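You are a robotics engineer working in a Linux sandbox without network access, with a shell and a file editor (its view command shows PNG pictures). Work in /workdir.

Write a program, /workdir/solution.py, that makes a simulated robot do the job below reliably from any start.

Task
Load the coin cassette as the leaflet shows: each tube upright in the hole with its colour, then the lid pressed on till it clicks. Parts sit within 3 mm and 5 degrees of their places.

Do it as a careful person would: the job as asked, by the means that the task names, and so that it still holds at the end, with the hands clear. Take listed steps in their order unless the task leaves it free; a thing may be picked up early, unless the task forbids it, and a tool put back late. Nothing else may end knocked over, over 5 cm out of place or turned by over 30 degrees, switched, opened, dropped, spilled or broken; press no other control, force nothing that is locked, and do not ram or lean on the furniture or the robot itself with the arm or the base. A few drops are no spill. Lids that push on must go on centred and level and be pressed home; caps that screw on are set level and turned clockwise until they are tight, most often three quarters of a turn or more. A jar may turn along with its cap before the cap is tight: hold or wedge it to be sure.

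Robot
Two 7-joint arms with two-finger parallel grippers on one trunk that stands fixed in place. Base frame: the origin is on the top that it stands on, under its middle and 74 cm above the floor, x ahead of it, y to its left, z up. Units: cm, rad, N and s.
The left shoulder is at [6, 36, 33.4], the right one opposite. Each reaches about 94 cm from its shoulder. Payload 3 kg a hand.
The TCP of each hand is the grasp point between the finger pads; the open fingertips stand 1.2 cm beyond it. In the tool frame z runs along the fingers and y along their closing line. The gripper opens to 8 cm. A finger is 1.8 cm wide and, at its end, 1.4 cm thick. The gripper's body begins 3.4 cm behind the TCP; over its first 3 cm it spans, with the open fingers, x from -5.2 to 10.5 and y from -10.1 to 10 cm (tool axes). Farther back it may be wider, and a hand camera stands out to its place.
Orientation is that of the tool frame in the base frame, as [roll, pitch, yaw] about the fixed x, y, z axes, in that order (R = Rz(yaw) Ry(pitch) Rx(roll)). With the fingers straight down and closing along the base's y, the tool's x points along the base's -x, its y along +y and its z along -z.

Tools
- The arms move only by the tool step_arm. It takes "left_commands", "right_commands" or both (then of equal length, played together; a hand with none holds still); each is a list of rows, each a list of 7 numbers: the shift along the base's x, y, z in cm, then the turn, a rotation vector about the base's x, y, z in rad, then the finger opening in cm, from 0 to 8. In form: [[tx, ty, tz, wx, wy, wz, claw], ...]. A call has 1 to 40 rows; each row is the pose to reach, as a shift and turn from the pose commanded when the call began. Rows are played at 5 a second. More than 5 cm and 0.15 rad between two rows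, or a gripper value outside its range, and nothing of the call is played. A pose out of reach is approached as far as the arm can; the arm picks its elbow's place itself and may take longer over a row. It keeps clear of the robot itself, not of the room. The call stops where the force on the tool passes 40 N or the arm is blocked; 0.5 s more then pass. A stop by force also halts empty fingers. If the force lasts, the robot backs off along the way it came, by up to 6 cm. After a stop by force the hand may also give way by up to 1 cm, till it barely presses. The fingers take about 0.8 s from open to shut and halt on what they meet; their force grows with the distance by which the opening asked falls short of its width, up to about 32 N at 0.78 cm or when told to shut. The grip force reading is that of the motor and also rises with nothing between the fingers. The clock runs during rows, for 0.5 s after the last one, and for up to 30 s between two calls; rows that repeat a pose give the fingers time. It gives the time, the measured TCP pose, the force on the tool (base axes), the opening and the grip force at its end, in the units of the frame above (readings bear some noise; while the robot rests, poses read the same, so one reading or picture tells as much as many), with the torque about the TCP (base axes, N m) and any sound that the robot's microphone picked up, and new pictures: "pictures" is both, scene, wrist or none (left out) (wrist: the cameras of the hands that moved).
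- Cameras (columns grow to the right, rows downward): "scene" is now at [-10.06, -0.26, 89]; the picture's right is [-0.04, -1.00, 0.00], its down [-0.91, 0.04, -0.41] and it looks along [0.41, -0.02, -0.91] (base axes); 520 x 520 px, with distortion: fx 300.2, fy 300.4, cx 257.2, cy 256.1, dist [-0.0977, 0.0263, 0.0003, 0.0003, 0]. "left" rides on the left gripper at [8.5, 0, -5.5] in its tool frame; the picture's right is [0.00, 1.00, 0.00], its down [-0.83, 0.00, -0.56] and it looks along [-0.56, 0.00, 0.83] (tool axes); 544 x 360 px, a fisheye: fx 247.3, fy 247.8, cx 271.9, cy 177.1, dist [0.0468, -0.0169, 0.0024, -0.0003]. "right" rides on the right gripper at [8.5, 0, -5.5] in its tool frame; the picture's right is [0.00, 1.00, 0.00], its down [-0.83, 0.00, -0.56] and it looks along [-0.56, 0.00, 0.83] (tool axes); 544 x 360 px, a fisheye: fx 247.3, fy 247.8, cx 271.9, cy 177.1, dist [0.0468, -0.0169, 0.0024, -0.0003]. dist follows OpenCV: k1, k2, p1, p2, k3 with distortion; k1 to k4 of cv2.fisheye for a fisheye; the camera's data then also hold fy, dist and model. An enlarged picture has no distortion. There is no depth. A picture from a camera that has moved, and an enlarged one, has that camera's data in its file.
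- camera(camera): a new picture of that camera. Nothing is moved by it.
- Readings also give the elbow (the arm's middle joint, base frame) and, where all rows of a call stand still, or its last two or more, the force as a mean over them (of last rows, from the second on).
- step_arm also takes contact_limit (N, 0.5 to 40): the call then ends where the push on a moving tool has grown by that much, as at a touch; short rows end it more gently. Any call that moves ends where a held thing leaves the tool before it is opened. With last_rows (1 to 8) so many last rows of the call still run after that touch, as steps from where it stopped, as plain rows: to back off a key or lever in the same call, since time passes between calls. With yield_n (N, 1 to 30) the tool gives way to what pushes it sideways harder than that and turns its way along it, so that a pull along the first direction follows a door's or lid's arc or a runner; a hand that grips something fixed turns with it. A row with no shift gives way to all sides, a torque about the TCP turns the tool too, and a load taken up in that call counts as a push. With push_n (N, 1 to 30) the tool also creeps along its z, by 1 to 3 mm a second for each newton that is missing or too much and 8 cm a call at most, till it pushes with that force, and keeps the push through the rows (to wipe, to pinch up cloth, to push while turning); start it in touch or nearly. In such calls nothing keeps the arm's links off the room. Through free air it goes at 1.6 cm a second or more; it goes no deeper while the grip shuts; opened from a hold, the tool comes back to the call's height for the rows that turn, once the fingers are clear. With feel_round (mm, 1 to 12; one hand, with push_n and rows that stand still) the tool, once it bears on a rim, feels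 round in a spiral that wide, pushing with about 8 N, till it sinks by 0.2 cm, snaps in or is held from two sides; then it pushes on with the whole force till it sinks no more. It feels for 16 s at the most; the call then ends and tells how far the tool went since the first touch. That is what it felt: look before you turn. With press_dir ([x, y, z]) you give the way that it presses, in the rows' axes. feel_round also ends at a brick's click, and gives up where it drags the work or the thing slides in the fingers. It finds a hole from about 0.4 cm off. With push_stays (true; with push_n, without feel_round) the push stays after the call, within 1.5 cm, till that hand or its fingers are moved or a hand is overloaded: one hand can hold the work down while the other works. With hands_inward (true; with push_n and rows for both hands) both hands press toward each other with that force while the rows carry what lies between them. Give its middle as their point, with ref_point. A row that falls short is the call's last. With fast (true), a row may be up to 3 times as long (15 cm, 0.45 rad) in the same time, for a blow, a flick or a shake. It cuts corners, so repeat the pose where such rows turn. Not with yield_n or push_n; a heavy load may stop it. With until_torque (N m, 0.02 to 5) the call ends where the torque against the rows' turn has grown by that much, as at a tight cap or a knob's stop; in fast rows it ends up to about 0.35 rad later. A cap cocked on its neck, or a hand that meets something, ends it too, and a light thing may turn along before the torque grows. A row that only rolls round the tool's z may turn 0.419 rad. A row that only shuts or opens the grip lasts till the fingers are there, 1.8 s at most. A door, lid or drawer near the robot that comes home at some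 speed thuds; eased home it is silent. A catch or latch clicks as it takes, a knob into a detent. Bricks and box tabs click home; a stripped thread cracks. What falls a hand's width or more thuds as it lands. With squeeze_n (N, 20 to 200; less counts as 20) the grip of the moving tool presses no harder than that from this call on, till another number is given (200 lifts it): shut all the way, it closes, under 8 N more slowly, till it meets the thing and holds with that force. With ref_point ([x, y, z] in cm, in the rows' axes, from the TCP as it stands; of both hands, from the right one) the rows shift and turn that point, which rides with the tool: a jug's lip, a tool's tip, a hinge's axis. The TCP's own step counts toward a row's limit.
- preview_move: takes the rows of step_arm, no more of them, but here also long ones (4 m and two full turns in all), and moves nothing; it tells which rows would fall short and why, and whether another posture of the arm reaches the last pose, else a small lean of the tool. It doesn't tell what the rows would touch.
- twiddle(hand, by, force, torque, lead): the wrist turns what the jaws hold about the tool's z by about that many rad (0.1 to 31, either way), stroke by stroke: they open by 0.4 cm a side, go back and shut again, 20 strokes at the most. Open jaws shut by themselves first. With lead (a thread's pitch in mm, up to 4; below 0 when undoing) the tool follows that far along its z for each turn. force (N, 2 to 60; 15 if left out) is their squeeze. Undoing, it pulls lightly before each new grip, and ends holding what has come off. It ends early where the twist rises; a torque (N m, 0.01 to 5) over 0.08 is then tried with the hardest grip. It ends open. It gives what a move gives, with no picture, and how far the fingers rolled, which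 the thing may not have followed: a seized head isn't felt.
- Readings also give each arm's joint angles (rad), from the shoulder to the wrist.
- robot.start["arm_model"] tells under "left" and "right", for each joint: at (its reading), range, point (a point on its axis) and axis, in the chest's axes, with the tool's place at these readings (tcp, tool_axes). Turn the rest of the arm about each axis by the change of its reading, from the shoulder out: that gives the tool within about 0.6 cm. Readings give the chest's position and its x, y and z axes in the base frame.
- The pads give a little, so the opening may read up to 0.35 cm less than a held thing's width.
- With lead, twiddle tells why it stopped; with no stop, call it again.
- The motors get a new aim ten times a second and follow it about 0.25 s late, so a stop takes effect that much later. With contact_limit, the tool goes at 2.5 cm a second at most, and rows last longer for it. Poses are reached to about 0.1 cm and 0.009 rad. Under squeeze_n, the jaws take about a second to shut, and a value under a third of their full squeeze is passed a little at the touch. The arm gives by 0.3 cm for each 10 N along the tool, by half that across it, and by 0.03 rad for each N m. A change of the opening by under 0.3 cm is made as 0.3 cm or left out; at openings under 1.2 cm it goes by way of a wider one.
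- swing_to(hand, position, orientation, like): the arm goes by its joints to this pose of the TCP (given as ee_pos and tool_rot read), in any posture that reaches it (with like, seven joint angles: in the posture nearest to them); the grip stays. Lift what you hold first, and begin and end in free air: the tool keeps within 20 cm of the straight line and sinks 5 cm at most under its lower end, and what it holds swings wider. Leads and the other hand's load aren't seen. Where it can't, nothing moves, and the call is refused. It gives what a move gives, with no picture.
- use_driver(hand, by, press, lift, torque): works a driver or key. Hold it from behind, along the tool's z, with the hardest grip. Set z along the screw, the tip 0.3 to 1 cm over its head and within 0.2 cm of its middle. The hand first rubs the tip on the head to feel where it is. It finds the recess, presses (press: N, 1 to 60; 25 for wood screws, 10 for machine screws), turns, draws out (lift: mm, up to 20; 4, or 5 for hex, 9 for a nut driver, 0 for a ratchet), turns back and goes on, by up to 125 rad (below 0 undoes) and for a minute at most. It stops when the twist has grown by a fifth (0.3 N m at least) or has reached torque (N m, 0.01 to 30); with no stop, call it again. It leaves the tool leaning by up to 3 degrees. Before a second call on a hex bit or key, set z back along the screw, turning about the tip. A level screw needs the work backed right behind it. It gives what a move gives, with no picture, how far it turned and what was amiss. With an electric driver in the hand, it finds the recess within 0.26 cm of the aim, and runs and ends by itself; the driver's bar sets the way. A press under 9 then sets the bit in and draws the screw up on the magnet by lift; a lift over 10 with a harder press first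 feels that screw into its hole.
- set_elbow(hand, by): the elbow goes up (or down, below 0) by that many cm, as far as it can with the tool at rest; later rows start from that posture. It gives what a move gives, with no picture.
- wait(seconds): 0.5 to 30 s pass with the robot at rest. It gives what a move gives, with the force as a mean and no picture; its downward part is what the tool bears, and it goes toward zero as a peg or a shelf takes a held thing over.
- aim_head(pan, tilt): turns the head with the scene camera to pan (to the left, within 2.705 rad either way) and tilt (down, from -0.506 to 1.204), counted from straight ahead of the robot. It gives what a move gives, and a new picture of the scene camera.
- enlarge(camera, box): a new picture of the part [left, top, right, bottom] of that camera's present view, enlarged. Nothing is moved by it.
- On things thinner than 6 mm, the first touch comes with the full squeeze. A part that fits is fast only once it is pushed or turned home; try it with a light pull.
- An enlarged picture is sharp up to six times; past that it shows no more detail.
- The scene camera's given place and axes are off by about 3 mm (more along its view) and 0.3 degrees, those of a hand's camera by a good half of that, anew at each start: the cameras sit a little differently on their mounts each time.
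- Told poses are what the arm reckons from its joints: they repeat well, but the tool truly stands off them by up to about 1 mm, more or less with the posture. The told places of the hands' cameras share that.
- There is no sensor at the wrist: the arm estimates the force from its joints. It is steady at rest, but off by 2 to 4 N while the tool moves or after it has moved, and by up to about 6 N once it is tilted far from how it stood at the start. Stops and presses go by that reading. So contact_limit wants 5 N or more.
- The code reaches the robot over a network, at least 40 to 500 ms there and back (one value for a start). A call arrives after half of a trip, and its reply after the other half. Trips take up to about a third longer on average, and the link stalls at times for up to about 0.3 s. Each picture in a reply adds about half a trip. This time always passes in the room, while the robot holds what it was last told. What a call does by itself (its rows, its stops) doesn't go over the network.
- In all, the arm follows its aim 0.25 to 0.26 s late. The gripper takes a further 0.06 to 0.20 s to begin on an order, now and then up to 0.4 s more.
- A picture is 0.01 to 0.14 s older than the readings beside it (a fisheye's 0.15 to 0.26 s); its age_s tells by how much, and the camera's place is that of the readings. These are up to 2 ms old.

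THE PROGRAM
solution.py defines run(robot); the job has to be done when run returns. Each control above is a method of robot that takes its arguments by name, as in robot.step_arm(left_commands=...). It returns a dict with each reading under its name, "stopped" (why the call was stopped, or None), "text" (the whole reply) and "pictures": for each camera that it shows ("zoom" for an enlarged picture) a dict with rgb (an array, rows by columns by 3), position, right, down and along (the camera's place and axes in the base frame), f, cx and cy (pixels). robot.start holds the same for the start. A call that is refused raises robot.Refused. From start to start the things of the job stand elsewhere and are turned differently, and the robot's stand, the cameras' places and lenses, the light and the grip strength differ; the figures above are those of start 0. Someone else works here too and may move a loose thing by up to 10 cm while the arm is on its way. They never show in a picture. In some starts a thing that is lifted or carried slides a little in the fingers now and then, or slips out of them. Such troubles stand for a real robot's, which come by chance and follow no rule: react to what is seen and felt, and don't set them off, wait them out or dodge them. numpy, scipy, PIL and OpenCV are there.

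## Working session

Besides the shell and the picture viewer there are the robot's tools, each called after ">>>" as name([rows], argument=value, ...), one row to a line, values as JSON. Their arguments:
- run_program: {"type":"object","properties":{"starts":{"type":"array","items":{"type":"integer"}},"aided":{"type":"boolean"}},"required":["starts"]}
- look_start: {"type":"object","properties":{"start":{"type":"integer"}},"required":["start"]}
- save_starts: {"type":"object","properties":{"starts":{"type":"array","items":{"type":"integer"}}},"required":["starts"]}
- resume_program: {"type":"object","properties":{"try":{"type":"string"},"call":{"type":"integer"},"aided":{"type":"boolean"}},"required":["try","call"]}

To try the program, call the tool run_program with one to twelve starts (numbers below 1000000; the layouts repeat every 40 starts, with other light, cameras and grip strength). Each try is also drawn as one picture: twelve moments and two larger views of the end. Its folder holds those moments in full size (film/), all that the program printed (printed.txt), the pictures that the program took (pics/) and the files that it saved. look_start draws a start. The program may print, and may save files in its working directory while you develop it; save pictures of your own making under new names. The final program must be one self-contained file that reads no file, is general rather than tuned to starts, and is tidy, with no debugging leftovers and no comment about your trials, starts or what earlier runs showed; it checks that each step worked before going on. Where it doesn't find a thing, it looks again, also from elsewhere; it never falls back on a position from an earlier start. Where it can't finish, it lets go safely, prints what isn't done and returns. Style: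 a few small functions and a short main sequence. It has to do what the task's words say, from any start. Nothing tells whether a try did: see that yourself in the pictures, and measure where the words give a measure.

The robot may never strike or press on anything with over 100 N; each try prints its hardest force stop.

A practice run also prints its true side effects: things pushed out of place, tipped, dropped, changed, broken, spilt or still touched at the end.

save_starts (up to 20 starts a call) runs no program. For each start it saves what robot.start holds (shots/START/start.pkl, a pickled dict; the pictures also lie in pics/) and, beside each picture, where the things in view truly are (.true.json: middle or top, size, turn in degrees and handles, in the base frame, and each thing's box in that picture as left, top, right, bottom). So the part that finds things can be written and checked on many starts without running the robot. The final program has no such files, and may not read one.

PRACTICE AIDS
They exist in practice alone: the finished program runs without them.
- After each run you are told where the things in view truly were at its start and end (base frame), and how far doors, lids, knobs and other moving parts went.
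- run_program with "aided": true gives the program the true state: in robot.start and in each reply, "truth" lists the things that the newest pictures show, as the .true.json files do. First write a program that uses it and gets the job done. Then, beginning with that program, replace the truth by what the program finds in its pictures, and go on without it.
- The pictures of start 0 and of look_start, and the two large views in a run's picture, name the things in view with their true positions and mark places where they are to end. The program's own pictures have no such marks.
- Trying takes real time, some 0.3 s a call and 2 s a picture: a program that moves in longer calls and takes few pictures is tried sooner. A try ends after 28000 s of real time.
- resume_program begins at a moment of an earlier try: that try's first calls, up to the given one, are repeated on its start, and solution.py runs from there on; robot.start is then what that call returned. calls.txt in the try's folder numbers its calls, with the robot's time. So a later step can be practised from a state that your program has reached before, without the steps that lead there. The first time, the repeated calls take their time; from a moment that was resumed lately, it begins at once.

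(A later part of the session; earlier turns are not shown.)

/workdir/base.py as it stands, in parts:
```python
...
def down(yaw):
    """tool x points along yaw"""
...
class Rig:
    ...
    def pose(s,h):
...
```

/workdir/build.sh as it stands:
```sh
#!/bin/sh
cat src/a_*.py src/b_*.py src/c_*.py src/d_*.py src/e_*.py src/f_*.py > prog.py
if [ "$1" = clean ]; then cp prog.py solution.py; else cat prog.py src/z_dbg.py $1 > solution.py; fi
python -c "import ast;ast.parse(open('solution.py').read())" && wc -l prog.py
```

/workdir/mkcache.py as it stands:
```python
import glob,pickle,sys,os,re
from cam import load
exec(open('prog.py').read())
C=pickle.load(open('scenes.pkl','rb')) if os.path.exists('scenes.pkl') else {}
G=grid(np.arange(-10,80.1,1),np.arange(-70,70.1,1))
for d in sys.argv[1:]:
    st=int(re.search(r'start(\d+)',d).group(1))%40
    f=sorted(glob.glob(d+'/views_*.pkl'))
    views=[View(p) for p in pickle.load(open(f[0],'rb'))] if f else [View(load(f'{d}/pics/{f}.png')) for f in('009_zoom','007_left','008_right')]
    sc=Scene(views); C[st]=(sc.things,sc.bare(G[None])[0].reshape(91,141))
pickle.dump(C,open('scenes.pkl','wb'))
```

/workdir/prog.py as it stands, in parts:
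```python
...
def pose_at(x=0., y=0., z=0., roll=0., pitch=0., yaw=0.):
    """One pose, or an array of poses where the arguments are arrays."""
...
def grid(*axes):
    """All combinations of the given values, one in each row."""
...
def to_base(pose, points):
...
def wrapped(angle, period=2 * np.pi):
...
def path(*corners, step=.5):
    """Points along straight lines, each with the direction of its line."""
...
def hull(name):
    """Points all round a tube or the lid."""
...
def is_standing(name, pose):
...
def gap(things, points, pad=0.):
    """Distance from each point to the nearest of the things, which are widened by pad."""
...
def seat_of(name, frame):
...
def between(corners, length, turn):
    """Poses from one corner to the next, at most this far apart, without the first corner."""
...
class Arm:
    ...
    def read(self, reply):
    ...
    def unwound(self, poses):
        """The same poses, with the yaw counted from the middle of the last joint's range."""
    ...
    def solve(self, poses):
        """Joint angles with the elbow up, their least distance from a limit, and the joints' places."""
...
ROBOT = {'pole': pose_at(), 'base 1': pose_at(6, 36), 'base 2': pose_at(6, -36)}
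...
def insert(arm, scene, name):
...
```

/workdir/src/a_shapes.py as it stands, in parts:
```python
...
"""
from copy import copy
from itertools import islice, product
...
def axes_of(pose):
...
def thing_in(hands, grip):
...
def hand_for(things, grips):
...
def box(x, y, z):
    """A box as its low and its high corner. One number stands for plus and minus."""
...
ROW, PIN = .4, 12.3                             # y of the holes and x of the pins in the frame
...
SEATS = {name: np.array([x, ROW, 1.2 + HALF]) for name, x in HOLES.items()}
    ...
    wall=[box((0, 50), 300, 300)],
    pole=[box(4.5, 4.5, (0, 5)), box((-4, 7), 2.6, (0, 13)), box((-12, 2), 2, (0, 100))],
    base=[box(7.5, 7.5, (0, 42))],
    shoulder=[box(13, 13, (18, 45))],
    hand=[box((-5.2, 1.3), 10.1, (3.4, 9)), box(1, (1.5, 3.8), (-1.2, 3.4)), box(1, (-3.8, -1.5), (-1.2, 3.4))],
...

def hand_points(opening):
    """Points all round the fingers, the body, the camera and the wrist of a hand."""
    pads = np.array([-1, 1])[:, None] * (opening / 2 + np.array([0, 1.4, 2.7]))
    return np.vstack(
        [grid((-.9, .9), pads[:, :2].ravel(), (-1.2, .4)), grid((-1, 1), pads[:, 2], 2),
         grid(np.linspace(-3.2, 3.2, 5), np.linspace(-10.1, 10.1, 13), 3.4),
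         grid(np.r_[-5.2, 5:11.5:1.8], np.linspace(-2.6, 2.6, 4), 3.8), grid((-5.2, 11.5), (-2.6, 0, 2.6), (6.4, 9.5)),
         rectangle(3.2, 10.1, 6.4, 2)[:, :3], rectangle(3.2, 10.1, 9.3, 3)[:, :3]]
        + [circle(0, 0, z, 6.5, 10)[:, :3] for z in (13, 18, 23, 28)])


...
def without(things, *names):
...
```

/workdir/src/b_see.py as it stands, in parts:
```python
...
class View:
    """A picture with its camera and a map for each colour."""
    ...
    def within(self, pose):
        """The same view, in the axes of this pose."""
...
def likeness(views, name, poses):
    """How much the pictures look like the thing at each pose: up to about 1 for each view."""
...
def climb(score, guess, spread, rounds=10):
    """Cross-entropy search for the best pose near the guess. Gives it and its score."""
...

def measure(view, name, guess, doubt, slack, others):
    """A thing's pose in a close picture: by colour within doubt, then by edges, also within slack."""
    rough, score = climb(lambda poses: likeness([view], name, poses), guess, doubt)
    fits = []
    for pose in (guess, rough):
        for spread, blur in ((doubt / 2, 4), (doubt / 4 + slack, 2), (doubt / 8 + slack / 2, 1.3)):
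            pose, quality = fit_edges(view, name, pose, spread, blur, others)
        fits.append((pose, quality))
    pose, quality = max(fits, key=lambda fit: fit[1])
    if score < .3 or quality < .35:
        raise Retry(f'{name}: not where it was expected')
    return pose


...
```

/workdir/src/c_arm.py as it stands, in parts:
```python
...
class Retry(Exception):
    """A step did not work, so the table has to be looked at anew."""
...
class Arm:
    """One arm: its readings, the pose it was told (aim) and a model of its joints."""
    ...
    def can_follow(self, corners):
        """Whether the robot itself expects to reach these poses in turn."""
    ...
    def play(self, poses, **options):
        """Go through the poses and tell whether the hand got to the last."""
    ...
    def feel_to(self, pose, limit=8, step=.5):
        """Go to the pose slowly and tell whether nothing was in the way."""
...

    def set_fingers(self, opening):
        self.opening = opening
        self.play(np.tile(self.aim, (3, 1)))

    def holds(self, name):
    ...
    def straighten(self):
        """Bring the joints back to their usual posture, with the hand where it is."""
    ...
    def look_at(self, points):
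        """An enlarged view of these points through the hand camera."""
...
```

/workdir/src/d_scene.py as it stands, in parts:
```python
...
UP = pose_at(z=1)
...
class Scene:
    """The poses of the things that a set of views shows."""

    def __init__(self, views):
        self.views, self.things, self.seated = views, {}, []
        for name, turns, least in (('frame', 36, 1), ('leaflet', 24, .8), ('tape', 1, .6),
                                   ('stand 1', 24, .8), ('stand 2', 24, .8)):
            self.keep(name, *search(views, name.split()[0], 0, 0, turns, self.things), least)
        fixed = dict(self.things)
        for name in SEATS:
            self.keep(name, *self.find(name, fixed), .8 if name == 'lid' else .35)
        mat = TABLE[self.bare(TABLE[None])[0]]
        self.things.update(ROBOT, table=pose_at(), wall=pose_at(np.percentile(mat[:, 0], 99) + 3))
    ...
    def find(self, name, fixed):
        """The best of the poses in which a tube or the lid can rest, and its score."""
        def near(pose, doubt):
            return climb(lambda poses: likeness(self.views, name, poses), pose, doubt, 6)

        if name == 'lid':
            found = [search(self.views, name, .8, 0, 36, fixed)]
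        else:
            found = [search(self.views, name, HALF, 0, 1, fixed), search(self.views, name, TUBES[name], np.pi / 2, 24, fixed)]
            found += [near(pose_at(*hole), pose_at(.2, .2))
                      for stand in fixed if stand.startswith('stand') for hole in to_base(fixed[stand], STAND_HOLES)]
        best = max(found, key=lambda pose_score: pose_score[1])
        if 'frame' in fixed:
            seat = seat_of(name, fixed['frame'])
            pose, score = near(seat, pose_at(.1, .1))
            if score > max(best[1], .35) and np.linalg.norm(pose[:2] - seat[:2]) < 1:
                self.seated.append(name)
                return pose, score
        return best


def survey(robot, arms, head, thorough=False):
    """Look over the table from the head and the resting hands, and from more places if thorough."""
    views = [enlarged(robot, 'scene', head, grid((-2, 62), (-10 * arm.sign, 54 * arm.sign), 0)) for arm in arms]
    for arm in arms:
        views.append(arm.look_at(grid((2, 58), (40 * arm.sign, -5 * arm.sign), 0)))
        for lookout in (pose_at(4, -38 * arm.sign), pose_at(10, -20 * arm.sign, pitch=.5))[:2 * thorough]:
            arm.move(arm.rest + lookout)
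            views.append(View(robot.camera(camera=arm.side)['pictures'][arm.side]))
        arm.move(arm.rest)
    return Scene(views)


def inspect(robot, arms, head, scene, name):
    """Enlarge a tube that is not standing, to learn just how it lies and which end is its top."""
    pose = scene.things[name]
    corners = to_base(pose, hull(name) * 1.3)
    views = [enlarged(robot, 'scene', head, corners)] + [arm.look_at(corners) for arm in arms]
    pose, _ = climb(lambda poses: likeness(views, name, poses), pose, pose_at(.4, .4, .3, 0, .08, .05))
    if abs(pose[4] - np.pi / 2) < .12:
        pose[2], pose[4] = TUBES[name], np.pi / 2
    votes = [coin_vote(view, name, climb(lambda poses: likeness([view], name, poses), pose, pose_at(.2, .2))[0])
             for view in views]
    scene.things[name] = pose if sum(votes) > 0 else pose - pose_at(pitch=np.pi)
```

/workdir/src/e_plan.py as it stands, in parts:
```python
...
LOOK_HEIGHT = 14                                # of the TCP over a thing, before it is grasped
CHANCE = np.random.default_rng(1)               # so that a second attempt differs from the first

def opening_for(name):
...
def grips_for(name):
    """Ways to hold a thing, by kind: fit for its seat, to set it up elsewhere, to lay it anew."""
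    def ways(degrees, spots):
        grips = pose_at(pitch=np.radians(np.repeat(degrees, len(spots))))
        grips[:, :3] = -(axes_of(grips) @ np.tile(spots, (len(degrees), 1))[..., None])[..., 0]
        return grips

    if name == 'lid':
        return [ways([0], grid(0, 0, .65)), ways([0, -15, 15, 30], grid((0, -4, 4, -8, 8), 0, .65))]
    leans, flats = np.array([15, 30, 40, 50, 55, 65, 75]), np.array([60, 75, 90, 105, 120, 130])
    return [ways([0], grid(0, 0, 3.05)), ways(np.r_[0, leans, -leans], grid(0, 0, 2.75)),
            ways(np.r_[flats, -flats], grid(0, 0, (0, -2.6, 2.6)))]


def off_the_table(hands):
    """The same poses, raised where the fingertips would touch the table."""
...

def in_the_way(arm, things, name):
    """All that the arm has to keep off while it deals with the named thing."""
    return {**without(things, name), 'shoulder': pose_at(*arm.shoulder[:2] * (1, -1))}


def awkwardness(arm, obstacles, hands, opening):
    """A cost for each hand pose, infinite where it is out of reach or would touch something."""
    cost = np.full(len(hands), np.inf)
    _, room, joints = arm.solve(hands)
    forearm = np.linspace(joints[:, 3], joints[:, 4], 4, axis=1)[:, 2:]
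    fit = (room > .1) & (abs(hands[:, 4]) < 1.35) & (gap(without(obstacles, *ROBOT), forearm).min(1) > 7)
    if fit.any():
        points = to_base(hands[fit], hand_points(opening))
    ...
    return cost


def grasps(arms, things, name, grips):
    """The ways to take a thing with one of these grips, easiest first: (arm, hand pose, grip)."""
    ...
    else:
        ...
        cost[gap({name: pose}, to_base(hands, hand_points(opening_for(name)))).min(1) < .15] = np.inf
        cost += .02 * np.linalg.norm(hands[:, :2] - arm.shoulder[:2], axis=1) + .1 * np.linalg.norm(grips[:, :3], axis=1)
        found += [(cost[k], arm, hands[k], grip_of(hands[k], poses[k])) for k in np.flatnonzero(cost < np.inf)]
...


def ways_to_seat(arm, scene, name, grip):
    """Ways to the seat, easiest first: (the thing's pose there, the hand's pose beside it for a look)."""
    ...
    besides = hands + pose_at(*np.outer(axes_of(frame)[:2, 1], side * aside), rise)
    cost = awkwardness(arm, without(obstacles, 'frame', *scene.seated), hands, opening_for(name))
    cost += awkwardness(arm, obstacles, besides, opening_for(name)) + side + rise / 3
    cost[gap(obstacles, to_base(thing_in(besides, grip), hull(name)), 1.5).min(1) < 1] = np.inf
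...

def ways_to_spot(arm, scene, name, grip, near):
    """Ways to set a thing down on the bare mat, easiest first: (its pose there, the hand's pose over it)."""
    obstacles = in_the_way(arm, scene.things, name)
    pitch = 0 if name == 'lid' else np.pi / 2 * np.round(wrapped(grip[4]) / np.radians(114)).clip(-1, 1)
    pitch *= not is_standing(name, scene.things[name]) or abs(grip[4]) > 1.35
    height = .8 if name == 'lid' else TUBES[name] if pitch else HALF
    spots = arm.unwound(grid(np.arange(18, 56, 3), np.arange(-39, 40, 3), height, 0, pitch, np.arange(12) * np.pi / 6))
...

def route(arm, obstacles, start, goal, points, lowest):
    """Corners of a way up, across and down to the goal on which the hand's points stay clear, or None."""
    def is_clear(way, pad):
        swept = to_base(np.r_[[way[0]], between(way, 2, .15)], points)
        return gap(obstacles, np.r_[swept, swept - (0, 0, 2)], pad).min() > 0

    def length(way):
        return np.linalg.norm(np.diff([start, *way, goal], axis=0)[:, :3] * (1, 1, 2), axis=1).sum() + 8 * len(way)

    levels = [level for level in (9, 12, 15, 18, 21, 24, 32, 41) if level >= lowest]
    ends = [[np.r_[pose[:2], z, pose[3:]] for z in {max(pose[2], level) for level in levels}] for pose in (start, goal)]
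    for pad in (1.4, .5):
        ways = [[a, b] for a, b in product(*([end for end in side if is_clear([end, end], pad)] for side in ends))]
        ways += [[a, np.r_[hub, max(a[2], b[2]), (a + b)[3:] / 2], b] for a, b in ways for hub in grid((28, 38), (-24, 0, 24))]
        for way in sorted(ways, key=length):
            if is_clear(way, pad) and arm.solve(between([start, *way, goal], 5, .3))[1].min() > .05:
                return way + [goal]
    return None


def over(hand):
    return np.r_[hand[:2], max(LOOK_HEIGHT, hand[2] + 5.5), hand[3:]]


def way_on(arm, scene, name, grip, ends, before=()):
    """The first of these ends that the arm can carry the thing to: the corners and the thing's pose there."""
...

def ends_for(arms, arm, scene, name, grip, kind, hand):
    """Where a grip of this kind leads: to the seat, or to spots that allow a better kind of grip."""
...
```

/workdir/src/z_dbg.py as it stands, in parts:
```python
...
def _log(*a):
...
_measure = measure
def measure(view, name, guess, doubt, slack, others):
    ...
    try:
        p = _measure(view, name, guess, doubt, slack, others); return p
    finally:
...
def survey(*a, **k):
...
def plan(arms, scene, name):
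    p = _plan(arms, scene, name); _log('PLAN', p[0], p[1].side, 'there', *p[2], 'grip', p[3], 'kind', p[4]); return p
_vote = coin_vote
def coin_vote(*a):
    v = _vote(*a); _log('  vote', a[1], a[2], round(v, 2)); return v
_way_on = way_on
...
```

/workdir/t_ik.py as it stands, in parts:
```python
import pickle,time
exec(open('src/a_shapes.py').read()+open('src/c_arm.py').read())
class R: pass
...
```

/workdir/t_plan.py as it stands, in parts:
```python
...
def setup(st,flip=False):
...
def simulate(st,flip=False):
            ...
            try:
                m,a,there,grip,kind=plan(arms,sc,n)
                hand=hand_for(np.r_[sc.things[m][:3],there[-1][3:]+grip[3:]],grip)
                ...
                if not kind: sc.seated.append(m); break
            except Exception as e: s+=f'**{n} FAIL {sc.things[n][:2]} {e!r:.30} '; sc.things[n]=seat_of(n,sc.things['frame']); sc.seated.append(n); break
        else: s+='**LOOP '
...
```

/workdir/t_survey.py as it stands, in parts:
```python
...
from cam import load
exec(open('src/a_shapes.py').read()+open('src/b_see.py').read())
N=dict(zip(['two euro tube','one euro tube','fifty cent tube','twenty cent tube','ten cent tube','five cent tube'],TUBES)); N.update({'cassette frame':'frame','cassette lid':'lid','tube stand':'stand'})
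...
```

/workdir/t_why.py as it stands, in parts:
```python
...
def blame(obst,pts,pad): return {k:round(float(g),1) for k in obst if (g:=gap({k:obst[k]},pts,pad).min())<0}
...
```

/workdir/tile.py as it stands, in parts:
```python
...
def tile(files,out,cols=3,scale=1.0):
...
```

```bash
cd /workdir && python - <<'E'
P='src/e_plan.py'
s=open(P).read(); i=s.index('def route('); j=s.index('def over(')
s=s[:i]+'''def route(arm, obstacles, start, goal, points, lowest):
    """Corners of a way up, across and down to the goal on which the hand's points stay clear, or None."""
    def tops(pose):
        poses = pose + pose_at(z=np.unique((LEVELS.clip(lowest) - pose[2]).clip(0)))
        return poses[np.minimum.accumulate(arm.solve(poses)[1]) > .05]

    def clear(poses, pad):
        swept = to_base(poses, points)
        return np.minimum(gap(obstacles, swept, pad), gap(obstacles, swept - (0, 0, 2), pad)).min(1) > 0

    def length(way):
        return np.linalg.norm(np.diff([start, *way, goal], axis=0)[:, :3] * (1, 1, 2), axis=1).sum() + 8 * len(way)

    for pad in (1.4, .5):
        ways = [[a, b] for a, b in product(*(poses[clear(poses, pad)] for poses in (tops(start), tops(goal)) if len(poses)))]
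        ways += [[a, np.r_[hub, max(a[2], b[2]), (a + b)[3:] / 2], b] for a, b in ways for hub in HUBS]
        for way in sorted(ways, key=length)[:60]:
            if clear(between(way, 2, .15), pad).all() and arm.solve(between(way, 5, .3))[1].min() > .05:
                return way + [goal]
    return None


'''+s[j:]
s=s.replace("CHANCE =","LEVELS = np.array([9, 14, 18, 23, 32, 41])       # at which the TCP may travel\nHUBS = grid((28, 40), (-24, 0, 24))             # by way of which it may travel\nCHANCE =")
s=s.replace("product(*(poses[clear(poses, pad)] for poses in (tops(start), tops(goal)) if len(poses)))","product(*(poses[clear(poses, pad)] for poses in ends))").replace("    for pad in (1.4, .5):\n","    ends = tops(start), tops(goal)\n    for pad in (1.4, .5) if all(map(len, ends)) else ():\n")
s=s.replace("np.r_[0, leans, -leans]","np.r_[0, leans, -leans[:5]]")
open(P,'w').write(s)
E
./build.sh; timeout 300 python -u t_why.py
```

```text
876 prog.py
== 5 purple [45.   15.    5.25  0.    0.    0.  ]
  kind 0 43
      left [45.   15.    8.3   0.    0.    2.36] [ 0.   -3.05  0.  ] True 0 False 
      left [45.   15.    8.3   0.    0.    1.05] [ 0.   -3.05  0.  ] True 0 False 
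      left [45.   15.    8.3   0.    0.    1.83] [ 0.   -3.05  0.  ] True 0 False 
  kind 1 239
      left [45.   15.    8.    0.    0.    1.57] [ 0.   -2.75  0.  ] True 442 True 
      left [45.   15.    8.    0.    0.    3.93] [ 0.   -2.75  0.  ] True 435 True 
      left [45.   15.    8.    0.    0.    1.31] [ 0.   -2.75  0.  ] True 437 True 
  kind 2 38
      left [45.   15.    7.85  0.    1.05  2.09] [ 2.25 -1.3  -1.05] True 155 True 
      left [45.   15.    7.85  0.   -1.05  4.71] [-2.25 -1.3   1.05] True 217 True 
      left [45.   15.    7.85  0.    1.05  1.57] [ 2.25 -1.3  -1.05] True 154 True 
  seat left [ 20.98 -23.07   9.5    0.     0.     1.19] [1.05] [ 1.32  0.53  0.    1.99  0.    0.62 -0.63] {'shoulder': -0.2}
  seat left [ 20.98 -23.07   9.5    0.     0.    -1.96] [-0.13] [ 1.32  0.53  0.    1.99  0.    0.62 -3.77] {'shoulder': -1.0}
  seat right [ 20.98 -23.07   9.5    0.     0.     7.47] [-0.31] [ 0.71 -0.45  0.    3.35 -0.    0.24 -3.62] {}
  seat right [ 20.98 -23.07   9.5    0.     0.     4.33] [-0.31] [ 0.71 -0.45  0.    3.35 -0.    0.24 -0.47] {}
== 7 red [35.47 17.1   5.95  0.    0.    0.  ]
  kind 0 42
      right [35.47 17.1   9.    0.    0.    4.97] [ 0.   -3.05  0.  ] True 0 False 
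      right [35.47 17.1   9.    0.    0.    3.93] [ 0.   -3.05  0.  ] True 0 False 
      right [35.47 17.1   9.    0.    0.    7.07] [ 0.   -3.05  0.  ] True 0 False 
  kind 1 402
      left [35.47 17.1   8.7   0.    0.26 -0.52] [ 0.71 -2.66 -0.26] True 436 True 
      left [35.47 17.1   8.7   0.   -0.26  2.36] [-0.71 -2.66  0.26] True 493 True 
      left [35.47 17.1   8.7   0.   -0.26  2.62] [-0.71 -2.66  0.26] True 494 True 
  kind 2 67
      left [35.47 17.1   8.55  0.   -1.05  1.05] [-2.25 -1.3   1.05] True 341 True 
      left [35.47 17.1   8.55  0.    1.05  0.52] [ 2.25 -1.3  -1.05] True 252 True 
      left [35.47 17.1   8.55  0.   -1.05  2.09] [-2.25 -1.3   1.05] True 344 True 
  seat left [ 14.45 -16.71   9.5    0.     0.     3.04] [0.76] [ 1.41  0.36  0.    2.28 -0.    0.5   1.31] {'shoulder': -0.8}
  seat left [ 14.45 -16.71   9.5    0.     0.    -0.1 ] [0.76] [ 1.41  0.37  0.    2.28 -0.    0.5  -1.83] {'shoulder': -0.8}
  seat right [ 14.45 -16.71   9.5    0.     0.     3.04] [-0.27] [ 1.16 -0.39  0.    3.3   0.    0.22  1.26] {}
  seat right [ 14.45 -16.71   9.5    0.     0.     6.18] [-0.27] [ 1.16 -0.39  0.    3.3   0.    0.22 -1.88] {}
== 7 lid [23.99 11.92  0.8   0.    0.    1.77]
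  kind 0 1
      right [23.99 11.92  1.5   0.    0.    4.91] [ 0.  -0.7  0. ] True 0 False 
  kind 1 41
      left [23.99 11.92  1.79  0.   -0.52  1.77] [-0.49 -0.86  0.52] True 309 True 
      right [23.99 11.92  1.5   0.    0.    4.91] [ 0.  -0.7  0. ] True 212 True 
      right [23.99 11.92  1.69  0.   -0.26  4.91] [-0.23 -0.86  0.26] True 228 True 
  seat left [ 23.9  -17.65  13.35   0.     0.     3.04] [0.87] [ 1.25  0.35  0.    2.17 -0.    0.63  1.15] {}
  seat left [ 23.9  -17.65  13.35   0.     0.    -0.1 ] [0.87] [ 1.25  0.35  0.    2.17 -0.    0.63 -1.99] {}
  seat right [ 23.9  -17.65  13.35   0.     0.     3.04] [-0.14] [ 0.8  -0.47  0.    3.17  0.    0.44  0.9 ] {}
  seat right [ 23.9  -17.65  13.35   0.     0.     6.18] [-0.13] [ 0.8  -0.47  0.    3.17  0.    0.44 -2.24] {}
== 14 purple [ 25.96 -20.97   1.47   0.     1.57   3.09]
  kind 0 0
  kind 1 0
  kind 2 19
      left [ 28.56 -21.1    1.5    0.     0.     3.09] [ 2.6  -0.03  1.57] True 246 True 
      left [ 28.56 -21.1    1.5    0.    -0.    -0.05] [-2.6  -0.03 -1.57] True 229 True 
      right [ 25.96 -20.97   1.69   0.    -0.26   3.09] [-0.06 -0.22  1.83] False 340 False (array([ 0.11, -0.01,  0.02,  0.09]), {})
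  seat left [38.31 18.96  9.5   0.    0.    4.6 ] [0.14] [ 0.49  0.03  0.    2.83 -0.    0.28  1.94] {}
  seat left [38.31 18.96  9.5   0.    0.    1.45] [0.21] [ 0.49  0.03  0.    2.83 -0.    0.28 -1.2 ] {}
  seat right [38.31 18.96  9.5   0.    0.    4.6 ] [1.13] [ 1.04  0.59  0.    1.87 -0.    0.68 -0.41] {}
  seat right [38.31 18.96  9.5   0.    0.    7.74] [0.09] [ 1.04  0.59  0.    1.87 -0.    0.68 -3.56] {}
== 24 yellow [ 8.1  11.53  1.34  0.    1.57  2.67]
  kind 0 0
  kind 1 0
  kind 2 0
  seat left [37.58 -1.48  9.5   0.    0.   -1.61] [-0.23] [ 0.87  0.28  0.    2.43 -0.    0.43 -3.88] {}
  seat left [37.58 -1.48  9.5   0.    0.    1.54] [0.61] [ 0.87  0.28  0.    2.43 -0.    0.43 -0.74] {}
  seat right [37.58 -1.48  9.5   0.    0.    4.68] [0.53] [ 0.83  0.23  0.    2.51 -0.    0.4  -0.71] {}
  seat right [37.58 -1.48  9.5   0.    0.    7.82] [-0.2] [ 0.83  0.23  0.    2.5  -0.    0.4  -3.85] {}
== 25 green [ 27.35 -44.48   1.39   0.     1.57   4.27]
  kind 0 0
  kind 1 5
      right [ 26.18 -46.97   1.69   0.     0.26   4.27] [-2.58 -1.    1.31] False 306 False (array([ 0.11, -0.17, -0.15, -0.07]), {})
      right [ 26.18 -46.97   1.76   0.    -0.87   1.13] [ 1.49 -2.34 -0.7 ] False 266 True (array([0.22, 0.06, 0.05, 0.08]), {})
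      right [ 26.18 -46.97   1.8    0.    -0.61   1.13] [ 2.02 -1.91 -0.96] False 162 False (array([ 0.13, -0.05, -0.05,  0.01]), {})
  kind 2 11
      right [ 27.35 -44.48   1.69   0.     0.26   4.27] [ 0.08 -0.29  1.31] False 326 False (array([ 0.12, -0.19, -0.17, -0.09]), {})
      right [ 27.35 -44.48   1.69   0.    -0.26   1.13] [-0.08 -0.29 -1.31] False 360 False (array([ 0.12, -0.19, -0.17, -0.09]), {})
      right [ 27.35 -44.48   1.69   0.    -0.26   4.27] [-0.08 -0.29  1.83] False 345 False (array([ 0.11, -0.17, -0.15, -0.07]), {})
  seat left [38.51 -5.45  9.5   0.    0.   -1.35] [0.07] [ 0.91  0.35  0.    2.3  -0.    0.49 -3.58] {}
  seat left [38.51 -5.45  9.5   0.    0.    1.79] [0.73] [ 0.91  0.35  0.    2.3  -0.    0.49 -0.44] {}
  seat right [38.51 -5.45  9.5   0.    0.    4.94] [0.46] [ 0.75  0.19  0.    2.58  0.    0.38 -1.04] {}
  seat right [38.51 -5.45  9.5   0.    0.    1.79] [-0.02] [0.75 0.19 0.   2.58 0.   0.38 2.1 ] {}
```

```bash
cd /workdir && python - <<'E'
def sub(f,a,b):
    s=open(f).read(); assert s.count(a)==1,(f,a,s.count(a)); open(f,'w').write(s.replace(a,b))
A='src/a_shapes.py'; P='src/e_plan.py'; C='src/c_arm.py'; D='src/d_scene.py'
sub(A,"""    pole=[box(4.5, 4.5, (0, 5)), box((-4, 7), 2.6, (0, 13)), box((-12, 2), 2, (0, 100))],
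    base=[box(7.5, 7.5, (0, 42))],
    shoulder=[box(13, 13, (18, 45))],""","""    pole=[box(3.5, 3.5, (0, 5)), box((-4, 6.4), 2, (9, 13)), box((-12, 1.5), 1.5, (0, 100))],
    base=[box(7, 7, (0, 42))],
    shoulder=[box(11, 11, (18, 45))],""")
sub(P,"fit = (room > .1)","fit = (room > .04)")
sub(P,"(arm.solve(poses)[1]) > .05]","(arm.solve(poses)[1]) > .01]")
sub(P,"[1].min() > .05:","[1].min() > .01:")
sub(P,"grid(0, 0, (0, -2.6, 2.6))","grid(0, 0, (0, -2, 2, -3.8, 3.8))")
sub(P,"cost = awkwardness(arm, without(obstacles, 'frame', *scene.seated), hands, opening_for(name))\n    cost += awkwardness(arm, obstacles, besides, opening_for(name)) + side + rise / 3",
 "cost = sum(awkwardness(arm, obstacles, poses, opening_for(name)) for poses in (hands, besides)) + side + rise / 3")
sub(P,"""        cost += .02 * np.linalg.norm(hands[:, :2] - arm.shoulder[:2], axis=1) + .1""","""        cost[arm.solve(over(hands))[1] < .02] = np.inf
        cost += .02 * np.linalg.norm(hands[:, :2] - arm.shoulder[:2], axis=1) + .2""")
sub(P,"""def over(hand):
    return np.r_[hand[:2], max(LOOK_HEIGHT, hand[2] + 5.5), hand[3:]]


""","")
sub(P,"def in_the_way(","""def over(hands):
    return hands + pose_at(z=np.maximum(LOOK_HEIGHT - hands[..., 2], 5.5))


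def in_the_way(""")
s=open(P).read(); i=s.index('def ends_for(')
open(P,'w').write(s[:i]+'''def moves_for(arms, scene, name, kinds):
    """The moves that bring a thing nearer to its seat, with grips of these kinds."""
    def helps(spot, kind):
        things = {**scene.things, name: spot}
        return any(grasps(takers[better], things, name, grips[better]) for better in range(kind))

    grips = grips_for(name)
    seaters = [arm for arm in arms if way_on(arm, scene, name, grips[0][0], ways_to_seat(arm, scene, name, grips[0][0]))]
    takers = [seaters, arms, arms]
    for kind in kinds[:len(grips) - kinds[0]] if seaters else ():
        found = grasps(takers[kind], scene.things, name, grips[kind])
        for arm, hand, grip in found[:6] + found[6:60:3]:
            obstacles = in_the_way(arm, scene.things, None)
            there = route(arm, obstacles, arm.aim, over(hand), hand_points(opening_for(name)), 18)
            if not there or not arm.can_follow(there + [hand]):
                continue
            ends = ways_to_seat(arm, scene, name, grip) if kind == 0 else (
                way for way in ways_to_spot(arm, scene, name, grip, hand)[:120:3] if helps(way[0], kind))
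            way = way_on(arm, scene, name, grip, ends, there + [hand])
            if way:
                yield Move(name, arm, there, grip, way[1], way[0][-1], kind == 0)


def plan(arms, scene, wanted):
    """The next move for the wanted thing, or else for one that may be in its way."""
    def distance(name):
        return np.linalg.norm((scene.things[name] - scene.things[wanted])[:2])

    loose = [name for name in SEATS if name in scene.things and name not in scene.seated and distance(name) < 20]
    for name in sorted(loose, key=distance):
        for move in moves_for(arms, scene, name, (0, 1, 2) if name == wanted else (1, 2)):
            return move
    raise Retry(f'{wanted}: no way to reach it')
''')
sub(P,"CHANCE =","Move = namedtuple('Move', 'name arm there grip end look final')\nCHANCE =")
sub(A,"from copy import","from collections import namedtuple\nfrom copy import")
s=open('t_plan.py').read(); i=s.index("                m,a,there"); j=s.index("            except Exception")
open('t_plan.py','w').write(s[:i]+'''                m,a,there,grip,end,look,final=plan(arms,sc,n)
                hand=hand_for(np.r_[sc.things[m][:3],there[-1][3:]+grip[3:]],grip)
                w=way_on(a,sc,m,grip,[(end,look)],there+[hand])
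                s+=f"{m[0]}{a.side[0].upper()}z{max(p[2] for p in w[0]):.0f}"+('' if final else f"(g{np.degrees(grip[4]):.0f} {sc.things[m][:2].round().astype(int)}>{end[:2].astype(int)})")+' '
                sc.things[m]=end
                if final: sc.seated.append(m); break
'''+s[j:])
E
./build.sh; export OMP_NUM_THREADS=1 OPENBLAS_NUM_THREADS=1; (timeout 500 python t_plan.py 0 2 4 5 6 7 9 11 > /tmp/a.txt &  timeout 500 python t_plan.py 13 14 15 23 24 25 27 29 > /tmp/b.txt; wait); cat /tmp/a.txt /tmp/b.txt
```

```text
887 prog.py
0: pRz18 yRz15 gRz18(g65 [ 12 -25]>[ 42 -33]) gRz18 oLz23 bLz15 rLz23 lLz20  5s
2: pRz23 yRz15 gRz23 oRz15 bLz15 rRz15 lLz20  4s
4: pRz18 rLz14(g0 [43 21]>[54 36]) oLz14(g0 [41 17]>[42 39]) yLz9(g-90 [51 13]>[33 24]) yLz14(g-40 [33 24]>[27 15]) yRz15 gRz23 oLz23 bLz23 rLz23 lLz14(g-15 [13 -4]>[18  6]) lRz20  12s
4f: pRz18 rLz14(g0 [43 21]>[54 36]) oLz14(g0 [41 17]>[39 39]) yLz9(g90 [51 13]>[54 18]) yLz18(g-55 [54 18]>[54 18]) yLz23 gRz23 oLz23 bLz23 rLz23 lLz9(g-15 [13 -4]>[18 -3]) lLz20  13s
5: pLz23 yRz14(g0 [28 17]>[33 18]) yLz23 gLz15 oRz18(g0 [10  7]>[30 12]) oLz23 bRz23(g65 [ 22 -34]>[27 15]) bRz23 rRz23 lLz18(g-15 [ 10 -13]>[39 15]) lLz23  54s
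6: pRz14(g65 [ 22 -36]>[ 36 -39]) pLz15 yRz15 gRz14(g75 [ 17 -45]>[ 36 -39]) gLz15 oRz15 bRz18 rRz15 lLz20  4s
7: pRz23(g75 [ 20 -33]>[54 18]) pLz18 yLz15 gRz14(g0 [ 42 -38]>[51 21]) gLz18 oLz15 bLz23 lLz18(g30 [24 12]>[48 33]) **red FAIL [35.5 17.1] Retry('red: no way to reach it lLz20  7s
9: pLz23(g-40 [ 18 -28]>[54 27]) pLz23 yRz15 gLz41 oRz15 bRz23 rRz15 lRz20  5s
11: pLz15 yRz15 gRz23 oRz15 bLz15 rRz15 lLz20  3s
13: pRz9(g90 [ 44 -30]>[ 51 -39]) pRz9(g90 [ 51 -39]>[ 51 -39]) pRz9(g90 [ 51 -39]>[ 51 -39]) pRz9(g90 [ 51 -39]>[ 51 -39]) pRz9(g90 [ 51 -39]>[ 51 -39]) pRz9(g90 [ 51 -39]>[ 51 -39]) **LOOP yRz15 gRz18(g75 [ 10 -24]>[18  6]) gRz15 oRz18 bLz15 rRz15 lLz20  20s
13f: pRz18(g-90 [ 44 -30]>[21  3]) pRz14(g-55 [21  3]>[24  3]) pRz15 yRz15 gRz14(g75 [ 10 -24]>[24  3]) gRz15 oRz18 bLz15 rRz18 lLz20  8s
14: pLz9(g-90 [ 26 -21]>[ 36 -36]) pRz9(g120 [ 36 -36]>[ 36 -36]) pRz9(g120 [ 36 -36]>[ 36 -36]) pRz9(g120 [ 36 -36]>[ 36 -39]) pRz9(g120 [ 36 -39]>[ 36 -39]) pRz9(g120 [ 36 -39]>[ 36 -39]) **LOOP yLz23 gLz15 oRz15 bRz23 rRz15 lRz20  14s
14f: pLz9(g-90 [ 26 -21]>[ 36 -36]) pRz14(g-50 [ 36 -36]>[ 39 -36]) pLz15 yLz23 gLz15 oRz15 bRz23 rRz15 lRz20  7s
15: pRz15 yRz15 gRz14(g40 [ 26 -51]>[ 36 -39]) gLz23 oRz15 bRz18(g65 [ 21 -32]>[ 36 -36]) bLz23 rRz23 lLz20  5s
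23: pLz15 yLz15 gRz23(g-50 [ 19 -39]>[42 18]) gLz15 oRz15 bLz15 rRz18 lLz20  5s
24: pRz23 yRz32(g-55 [ 8 12]>[33 24]) yRz15 gRz18 oRz15 bLz15 rRz23 lLz20  6s
24f: pRz23 yLz14(g-60 [ 8 12]>[33 24]) yLz14(g-55 [33 24]>[39 24]) yRz18 gRz18 oRz15 bLz15 rRz23 lLz20  8s
25: pRz23 yLz14(g75 [18 27]>[33 24]) yRz15 gRz14(g-40 [ 27 -44]>[ 48 -36]) gRz23 oRz15 bLz15 rRz15 lRz23(g30 [ 21 -22]>[48 30]) lLz20  8s
25f: pRz23 yLz14(g65 [18 27]>[36 24]) yRz15 bLz14(g0 [ 33 -27]>[ 48 -33]) **green FAIL [ 27.3 -44.5] Retry('green: no way to reach  oRz15 bRz23 rRz15 lLz18(g0 [ 21 -22]>[45 30]) lLz20  10s
27: pLz18 yRz15 gRz23(g75 [ 20 -45]>[36 33]) gRz23 oLz15 bLz18 rLz15 lLz20  9s
29: pRz23(g65 [ 12 -22]>[48 27]) pLz23 yRz15 gRz23 oLz23 bRz18(g65 [ 18 -35]>[ 36 -39]) bLz15 rLz23 lLz20  8s
```

```bash
cd /workdir && python - <<'E'
def sub(f,a,b):
    s=open(f).read(); assert s.count(a)==1,(f,a,s.count(a)); open(f,'w').write(s.replace(a,b))
P='src/e_plan.py'
sub(P,"""    leans, flats = np.array([15, 30, 40, 50, 55, 65, 75]), np.array([60, 75, 90, 105, 120, 130])
    return [ways([0], grid(0, 0, 3.05)), ways(np.r_[0, leans, -leans[:5]], grid(0, 0, 2.75)),
            ways(np.r_[flats, -flats], grid(0, 0, (0, -2, 2, -3.8, 3.8)))]
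""","""    return [ways([0], grid(0, 0, 3.05)),
            ways([-55, -48, -40, -30, -15, 0, 15, 30, 40, 48, 55, 65, 75], grid(0, 0, 2.75)),
            ways([-140, -130, -120, -105, -90, -75, -65, 90, 105, 120, 130, 140], grid(0, 0, (0, -2, 2, -3.8, 3.8)))]
""")
sub(P,"""    pitch = 0 if name == 'lid' else np.pi / 2 * np.round(wrapped(grip[4]) / np.radians(114)).clip(-1, 1)
    pitch *= not is_standing(name, scene.things[name]) or abs(grip[4]) > 1.35
""","""    pitch = 0 if -1.05 < wrapped(grip[4]) < 1.4 else np.pi / 2 * np.sign(wrapped(grip[4]))
""")
E
./build.sh; cat > /tmp/q.py <<'E'
import sys; sys.path.insert(0,'.')
from t_why import *
arms,sc=setup(7)
for m in list(SEATS)[:5]: sc.things[m]=seat_of(m,sc.things['frame']); sc.seated.append(m)
a=arms[0]; g=grips_for('red')[0][0]
W=ways_to_seat(a,sc,'red',g); print(W)
for end,look in W:
    ob=in_the_way(a,sc.things,'red'); pts=np.r_[hand_points(2.5), to_base(g, hull('red'))]
    print(look,[blame(ob,to_base(np.r_[look[:2],z,look[3:]],pts),.5) for z in (15,18,23,32,41)], route(a,ob,a.aim,look,pts,0))
for turn in (0,np.pi):
  h=hand_for(a.unwound(seat_of('red',sc.things['frame'])+pose_at(yaw=turn))[None],g)
  for d in (0,-7,7):
    hh=h+pose_at(y=d,z=5.5*(d!=0)); _,room,j=a.solve(hh); fa=np.linspace(j[:, 3], j[:, 4], 4, axis=1)[:, 2:]
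    print(hh,room,blame(in_the_way(a,sc.things,'red'),to_base(hh,hand_points(5)),.6),gap(without(in_the_way(a,sc.things,'red'),*ROBOT),fa))
E
python /tmp/q.py; export OMP_NUM_THREADS=1 OPENBLAS_NUM_THREADS=1; (timeout 500 python t_plan.py 4 13 14 > /tmp/a.txt &  timeout 500 python t_plan.py 24 25 > /tmp/b.txt; wait); cat /tmp/a.txt /tmp/b.txt
```

```text
886 prog.py
[]
[[ 14.45 -16.71   9.5    0.     0.     3.04]] [0.76] {'shoulder': -0.8} [[20. 20.]]
[[ 14.45 -23.71  15.     0.     0.     3.04]] [0.75] {'base 2': -2.6, 'shoulder': -5.7} [[20. 20.]]
[[14.45 -9.71 15.    0.    0.    3.04]] [0.52] {} [[20. 20.]]
[[ 14.45 -16.71   9.5    0.     0.    -0.1 ]] [0.76] {'shoulder': -0.8} [[20. 20.]]
[[ 14.45 -23.71  15.     0.     0.    -0.1 ]] [1.02] {'base 2': -2.6, 'shoulder': -5.7} [[20. 20.]]
[[14.45 -9.71 15.    0.    0.   -0.1 ]] [0.52] {} [[20. 20.]]
4: pRz18 rLz14(g0 [43 21]>[54 36]) oLz14(g0 [41 17]>[39 39]) yLz14(g-90 [51 13]>[27 15]) yRz14(g-55 [27 15]>[27 15]) yRz15 gRz23 oLz23 bLz23 rLz23 lLz9(g-15 [13 -4]>[18  0]) lLz20  12s
4f: pRz18 rLz14(g0 [43 21]>[51 39]) oLz14(g0 [41 17]>[39 39]) yLz9(g90 [51 13]>[54 18]) yLz14(g75 [54 18]>[54 18]) yLz23 gLz23 oLz23 bLz23 rLz23 lLz14(g-15 [13 -4]>[18  3]) lRz20  12s
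13: pRz9(g90 [ 44 -30]>[ 51 -39]) pRz14(g75 [ 51 -39]>[ 51 -39]) pRz23 yRz15 gRz18(g75 [ 10 -24]>[24  3]) gRz15 oRz18 bLz15 rRz15 lLz20  6s
13f: pRz18(g-90 [ 44 -30]>[21  6]) pLz14(g75 [21  6]>[24  6]) pRz15 yRz15 gRz18(g75 [ 10 -24]>[18  6]) gRz15 oRz18 bLz15 rRz18 lLz20  6s
14: pLz23(g75 [ 26 -21]>[ 36 -39]) pLz15 yLz23 gLz15 oRz15 bRz23 rRz15 lRz20  4s
14f: pRz9(g-65 [ 26 -21]>[ 36 -36]) pRz14(g65 [ 36 -36]>[ 39 -39]) pRz15 yLz23 gLz15 oRz15 bRz23 rRz15 lRz20  5s
24: pRz23 yRz32(g-55 [ 8 12]>[33 24]) yRz15 gRz18 oRz15 bLz15 rRz23 lLz20  6s
24f: pRz23 yLz14(g-65 [ 8 12]>[33 24]) yLz14(g75 [33 24]>[54 27]) yLz23 gRz18 oRz15 bLz15 rRz23 lLz20  8s
25: pRz23 yLz14(g75 [18 27]>[33 24]) yRz15 gRz14(g-40 [ 27 -44]>[ 48 -39]) gRz23 oRz15 bLz15 rRz15 lRz23(g30 [ 21 -22]>[48 30]) lLz20  7s
25f: pRz23 yLz14(g75 [18 27]>[36 36]) yRz15 gRz9(g140 [ 27 -44]>[ 45 -39]) gRz14(g-55 [ 45 -39]>[ 48 -39]) gRz23 oRz15 bLz15 rRz15 lRz23(g30 [ 21 -22]>[48 30]) lLz20  10s
```

```bash
cd /workdir && python - <<'E'
def sub(f,a,b):
    s=open(f).read(); assert s.count(a)==1,(f,a,s.count(a)); open(f,'w').write(s.replace(a,b))
A='src/a_shapes.py'; P='src/e_plan.py'; C='src/c_arm.py'; D='src/d_scene.py'; B='src/b_see.py'; Z='src/z_dbg.py'
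sub(A,"box(11, 11, (18, 45))","box(11, 11, (21, 45))")
sub(B,'''def measure(view, name, guess, doubt, slack, others):
    """A thing's pose in a close picture: by colour within doubt, then by edges, also within slack."""
    rough, score = climb(lambda poses: likeness([view], name, poses), guess, doubt)
    fits = []
    for pose in (guess, rough):
''','''def measure(view, name, guesses, doubt, slack, others):
    """A thing's pose in a close picture: by colour within doubt, then by edges, also within slack."""
    rough, score = climb(lambda poses: likeness([view], name, poses), guesses[0], doubt)
    fits = []
    for pose in (rough, *guesses):
''')
sub(Z,"def measure(view, name, guess, doubt, slack, others):\n    del _Q[:]; p = guess","def measure(view, name, guesses, doubt, slack, others):\n    del _Q[:]; p = guess = guesses[0]")
sub(Z,"_measure(view, name, guess,","_measure(view, name, guesses,")
s=open(D).read(); i=s.index('def inspect'); s=s[:i].rstrip()+'\n'; open(D,'w').write(s)
sub(D,'''    """The poses of the things that a set of views shows."""

    def __init__(self, views):
        self.views, self.things, self.seated = views, {}, []''','''    """The poses of the things that a set of views shows. Those named as loaded were felt to go home."""

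    def __init__(self, views, loaded):
        self.views, self.loaded, self.things, self.seated = views, loaded, {}, []''')
sub(D,'''        best = max(found, key=lambda pose_score: pose_score[1])
        if 'frame' in fixed:
            seat = seat_of(name, fixed['frame'])
            pose, score = near(seat, pose_at(.1, .1))
            if score > max(best[1], .35) and np.linalg.norm(pose[:2] - seat[:2]) < 1:
                self.seated.append(name)
                return pose, score
        return best
''','''        pose, score = max(found, key=lambda pose_score: pose_score[1])
        if 'frame' in fixed:
            seat = seat_of(name, fixed['frame'])
            at_seat = near(seat, pose_at(.1, .1))[1] + .7 * (name in self.loaded)
            if at_seat > max(score, .5):
                self.seated.append(name)
                return seat, np.inf
        if pose[4] and sum(coin_vote(view, name, pose) for view in self.views) < 0:
            pose = flipped(pose)
        return pose, score
''')
sub(D,"def survey(robot, arms, head, thorough=False):","def survey(robot, arms, head, loaded, thorough):")
sub(D,"return Scene(views)","return Scene(views, loaded)")
sub(A,"def hand_points","def flipped(pose):\n    return pose + pose_at(pitch=wrapped(pose[4] + np.pi) - pose[4])\n\n\ndef hand_points")
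sub(Z,"_log('  vote', a[1], a[2], round(v, 2))","_log('  vote', a[1], round(v, 2))")
sub(Z,"_log('PLAN', p[0], p[1].side, 'there', *p[2], 'grip', p[3], 'kind', p[4])","_log('PLAN', p[0], p[1].side, 'there', *p[2], 'grip', p[3], 'final' if p.final else p.end)")
sub('mkcache.py',"Scene(views)","Scene(views,[])")
sub(C,'''    def set_fingers(''','''    def feel_round(self, force):
        """Push down, feeling round for the way in."""
        self.play(np.tile(self.aim, (3, 1)), push_n=force, feel_round=3, press_dir=[0, 0, -1])
        self.aim = self.pose

    def set_fingers(''')
E
cat > src/f_steps.py <<'E'


# ---------------------------------------------------------------- the steps


def approach(move, scene):
    """Go over the thing and look just where it is. Tells whether it has the expected end up."""
    name, arm = move.name, move.arm
    arm.opening = opening_for(name)
    arm.move(*move.there)
    guess = np.r_[scene.things[name][:3], arm.aim[3:] + move.grip[3:]]
    view = arm.look_at(to_base(guess, hull(name) * 1.3))
    doubt = pose_at(.5, .5, yaw=0 if is_standing(name, guess) else .06)
    pose = measure(view, name, [guess], doubt, pose_at(z=.15), {**without(scene.things, name, 'table'), 'hand': arm.pose})
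    if np.linalg.norm(pose[:2] - guess[:2]) > 2:
        raise Retry(f'{name}: it was moved')
    as_expected = name == 'lid' or coin_vote(view, name, pose) > -.3
    pose[2] = guess[2]
    scene.things[name] = pose if as_expected else flipped(pose)
    return as_expected


def pick_up(arm, name, pose, grip):
    hand = hand_for(pose, grip)
    arm.move(np.r_[hand[:2], arm.aim[2], hand[3:]])
    if not arm.feel_to(hand):
        raise Retry(f'{name}: something is in the way of the fingers')
    arm.set_fingers(0)
    arm.grip = grip
    if not arm.holds(name):
        raise Retry(f'{name}: the fingers did not get it')


def check_grip(arm, name):
    """Measure how the thing sits in the fingers now: it may have slid down."""
    view = arm.look_at(to_base(thing_in(arm.pose, arm.grip), hull(name) * (1.2, 1.2, 1.4))).within(arm.pose)
    if name == 'lid':
        slides, doubt, slack = [0, .5], pose_at(.3, .15, .2, 0, .02), pose_at(roll=.004, yaw=.004)
    else:
        slides, doubt, slack = [0, 1, 2], pose_at(.3, .15, 1, 0, .12), pose_at(roll=.004)
    guesses = arm.grip + pose_at(*np.outer(axes_of(arm.grip)[:, 2], -np.array(slides)))
    arm.grip = measure(view, name, guesses, doubt, slack, {'hand': pose_at()})


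def check_frame(arm, scene, name):
    """Measure the frame's pose through the hand camera."""
    guess = scene.things['frame']
    reach = PIN if name == 'lid' else 6
    view = arm.look_at(to_base(guess, SEATS[name] * (1, 1, 0) + grid((-reach, reach), (-5, 4), (0, 5))))
    others = {**without(scene.things, 'frame', 'table'), 'hand': arm.pose, name: thing_in(arm.pose, arm.grip)}
    scene.things['frame'] = measure(
        view, 'frame', [guess], pose_at(.4, .4, yaw=.015), pose_at(z=.15, roll=.003, pitch=.003), others)


def carry(arm, scene, name, ends):
    """Take the held thing to the first of these ends that is in reach. Gives its pose there."""
    way = way_on(arm, scene, name, arm.grip, ends)
    if not way:
        raise Retry(f'{name}: no way to carry it')
    corners, end = way
    arm.move(*corners[:-1])
    if not arm.feel_to(corners[-1]):
        raise Retry(f'{name}: something is in its way')
    return end


def let_go(arm, name):
    arm.set_fingers(opening_for(name))
    arm.move(over(arm.aim))


def set_down(arm, name, spot):
    """Lower the held thing straight and level onto the mat, and let go."""
    check_grip(arm, name)
    hand = hand_for(spot, arm.grip)
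    arm.move(hand + 3 * UP)
    arm.feel_to(off_the_table(hand - .5 * UP), 6, .2)
    let_go(arm, name)


def line_up(arm, scene, name):
    """Bring the held thing just over its seat. Gives the hand's pose at the seat."""
    check_frame(arm, scene, name)
    check_grip(arm, name)
    seat = seat_of(name, scene.things['frame'])
    seat[3:] = 0, 0, arm.aim[5] + wrapped(seat[5] - arm.aim[5], np.pi)
    hand = hand_for(seat, arm.grip)
    height = max(arm.aim[2], hand[2] + 5.5)
    arm.move(np.r_[arm.aim[:2], height, hand[3:]], np.r_[hand[:2], height, hand[3:]], hand + 4 * UP)
    return hand


def slide_in(arm, hand):
    """Lower a tube into its hole, and tell whether it is in."""
    if not arm.feel_to(hand + .2 * UP, 8, .25) and arm.width > 1:
        arm.feel_round(12)
    return arm.pose[2] < hand[2] + 1.5


def press_on(arm, hand):
    """Set the lid on the pins and press it down, and tell whether it clicked."""
    arm.clicked = False
    arm.feel_to(hand - .2 * UP, 8, .2)
    if arm.pose[2] > hand[2] + .5 and arm.width > 1:
        arm.feel_round(10)
    for force in (22, 8):
        if arm.pose[2] < hand[2] + .5 and not arm.clicked:
            arm.feel_to(arm.aim - 1.5 * UP, force, .05)
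    return arm.clicked


def seat(arm, scene, name):
    """Put the held thing into its seat and let go. After a miss, back off and measure again."""
    look = arm.aim
    for _ in range(3):
        hand = line_up(arm, scene, name)
        if (press_on if name == 'lid' else slide_in)(arm, hand):
            return let_go(arm, name)
        arm.move(np.r_[hand[:2], max(look[2], hand[2] + 5.5), hand[3:]], look)
    raise Retry(f'{name}: it does not go into its place')


def put_aside(arm, scene, name):
    """After a setback, set down what the hand still holds."""
    if arm.holds(name):
        try:
            set_down(arm, name, carry(arm, scene, name, ways_to_spot(arm, scene, name, arm.grip, arm.aim)))
        except Retry:
            arm.feel_to(off_the_table(arm.aim - arm.aim[2] * UP))
    arm.set_fingers(opening_for(name))


def go_to_rest(arm, things):
    if abs(arm.aim - arm.rest).max() > .3:
        way = route(arm, in_the_way(arm, things, None), arm.aim, arm.rest, hand_points(arm.width), 18 if things else 41)
        arm.move(*way or [np.r_[arm.aim[:2], arm.rest[2], arm.aim[3:]], arm.rest])
    arm.set_fingers(8)
    arm.straighten()


def work_on(arms, scene, wanted):
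    """Make the next move for the wanted thing, and tell whether that has put it into its seat."""
    move = plan(arms, scene, wanted)
    try:
        if not approach(move, scene):
            go_to_rest(move.arm, scene.things)
            move = plan(arms, scene, wanted)
            approach(move, scene)
        pick_up(move.arm, move.name, scene.things[move.name], move.grip)
        scene.things[move.name] = carry(move.arm, scene, move.name, [(move.end, move.look)])
        if move.final:
            seat(move.arm, scene, move.name)
        else:
            set_down(move.arm, move.name, move.end)
        return move.final
    except Retry:
        put_aside(move.arm, scene, move.name)
        raise
    finally:
        go_to_rest(move.arm, scene.things)


def run(robot):
    arms = [Arm(robot, side) for side in ('left', 'right')]
    for arm in arms:
        go_to_rest(arm, {})
    head = View(robot.aim_head(pan=0, tilt=1.1)['pictures']['scene'])
    loaded, setbacks = [], 0
    for _ in range(24):
        scene = survey(robot, arms, head, loaded, False)
        if any(name not in scene.things for name in ('frame', 'leaflet', 'stand 2', *SEATS)):
            scene = survey(robot, arms, head, loaded, True)
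        to_do = [name for name in SEATS if name not in scene.seated]
        if not to_do or setbacks > 5:
            break
        try:
            if work_on(arms, scene, to_do[0]):
                loaded.append(to_do[0])
        except Retry as setback:
            print(setback)
            setbacks += 1
    print('not done:', to_do)
E
./build.sh; cat > lg.sh <<'E'
#!/bin/sh
# short view of logs
for d in "$@"; do echo "== $d"; grep -v -e '  carry' -e 'SURVEY' $d/log.txt | grep -v "contact_limit': 8}.*  $" | awk '/  fit/{ n=split($0,a,"col "); split($0,b," q \\["); if (a[2]+0>0.4 && b[2]+0>0.55) next } /PLAN/{ sub(/there.*grip/,"grip") } /vote/{ if ($0 ~ /vote [a-z]* (0\.[3-9]|[1-9])/) next } {print}' | cut -c1-${W:-200}; done
E
chmod +x lg.sh
```

```text
940 prog.py
```

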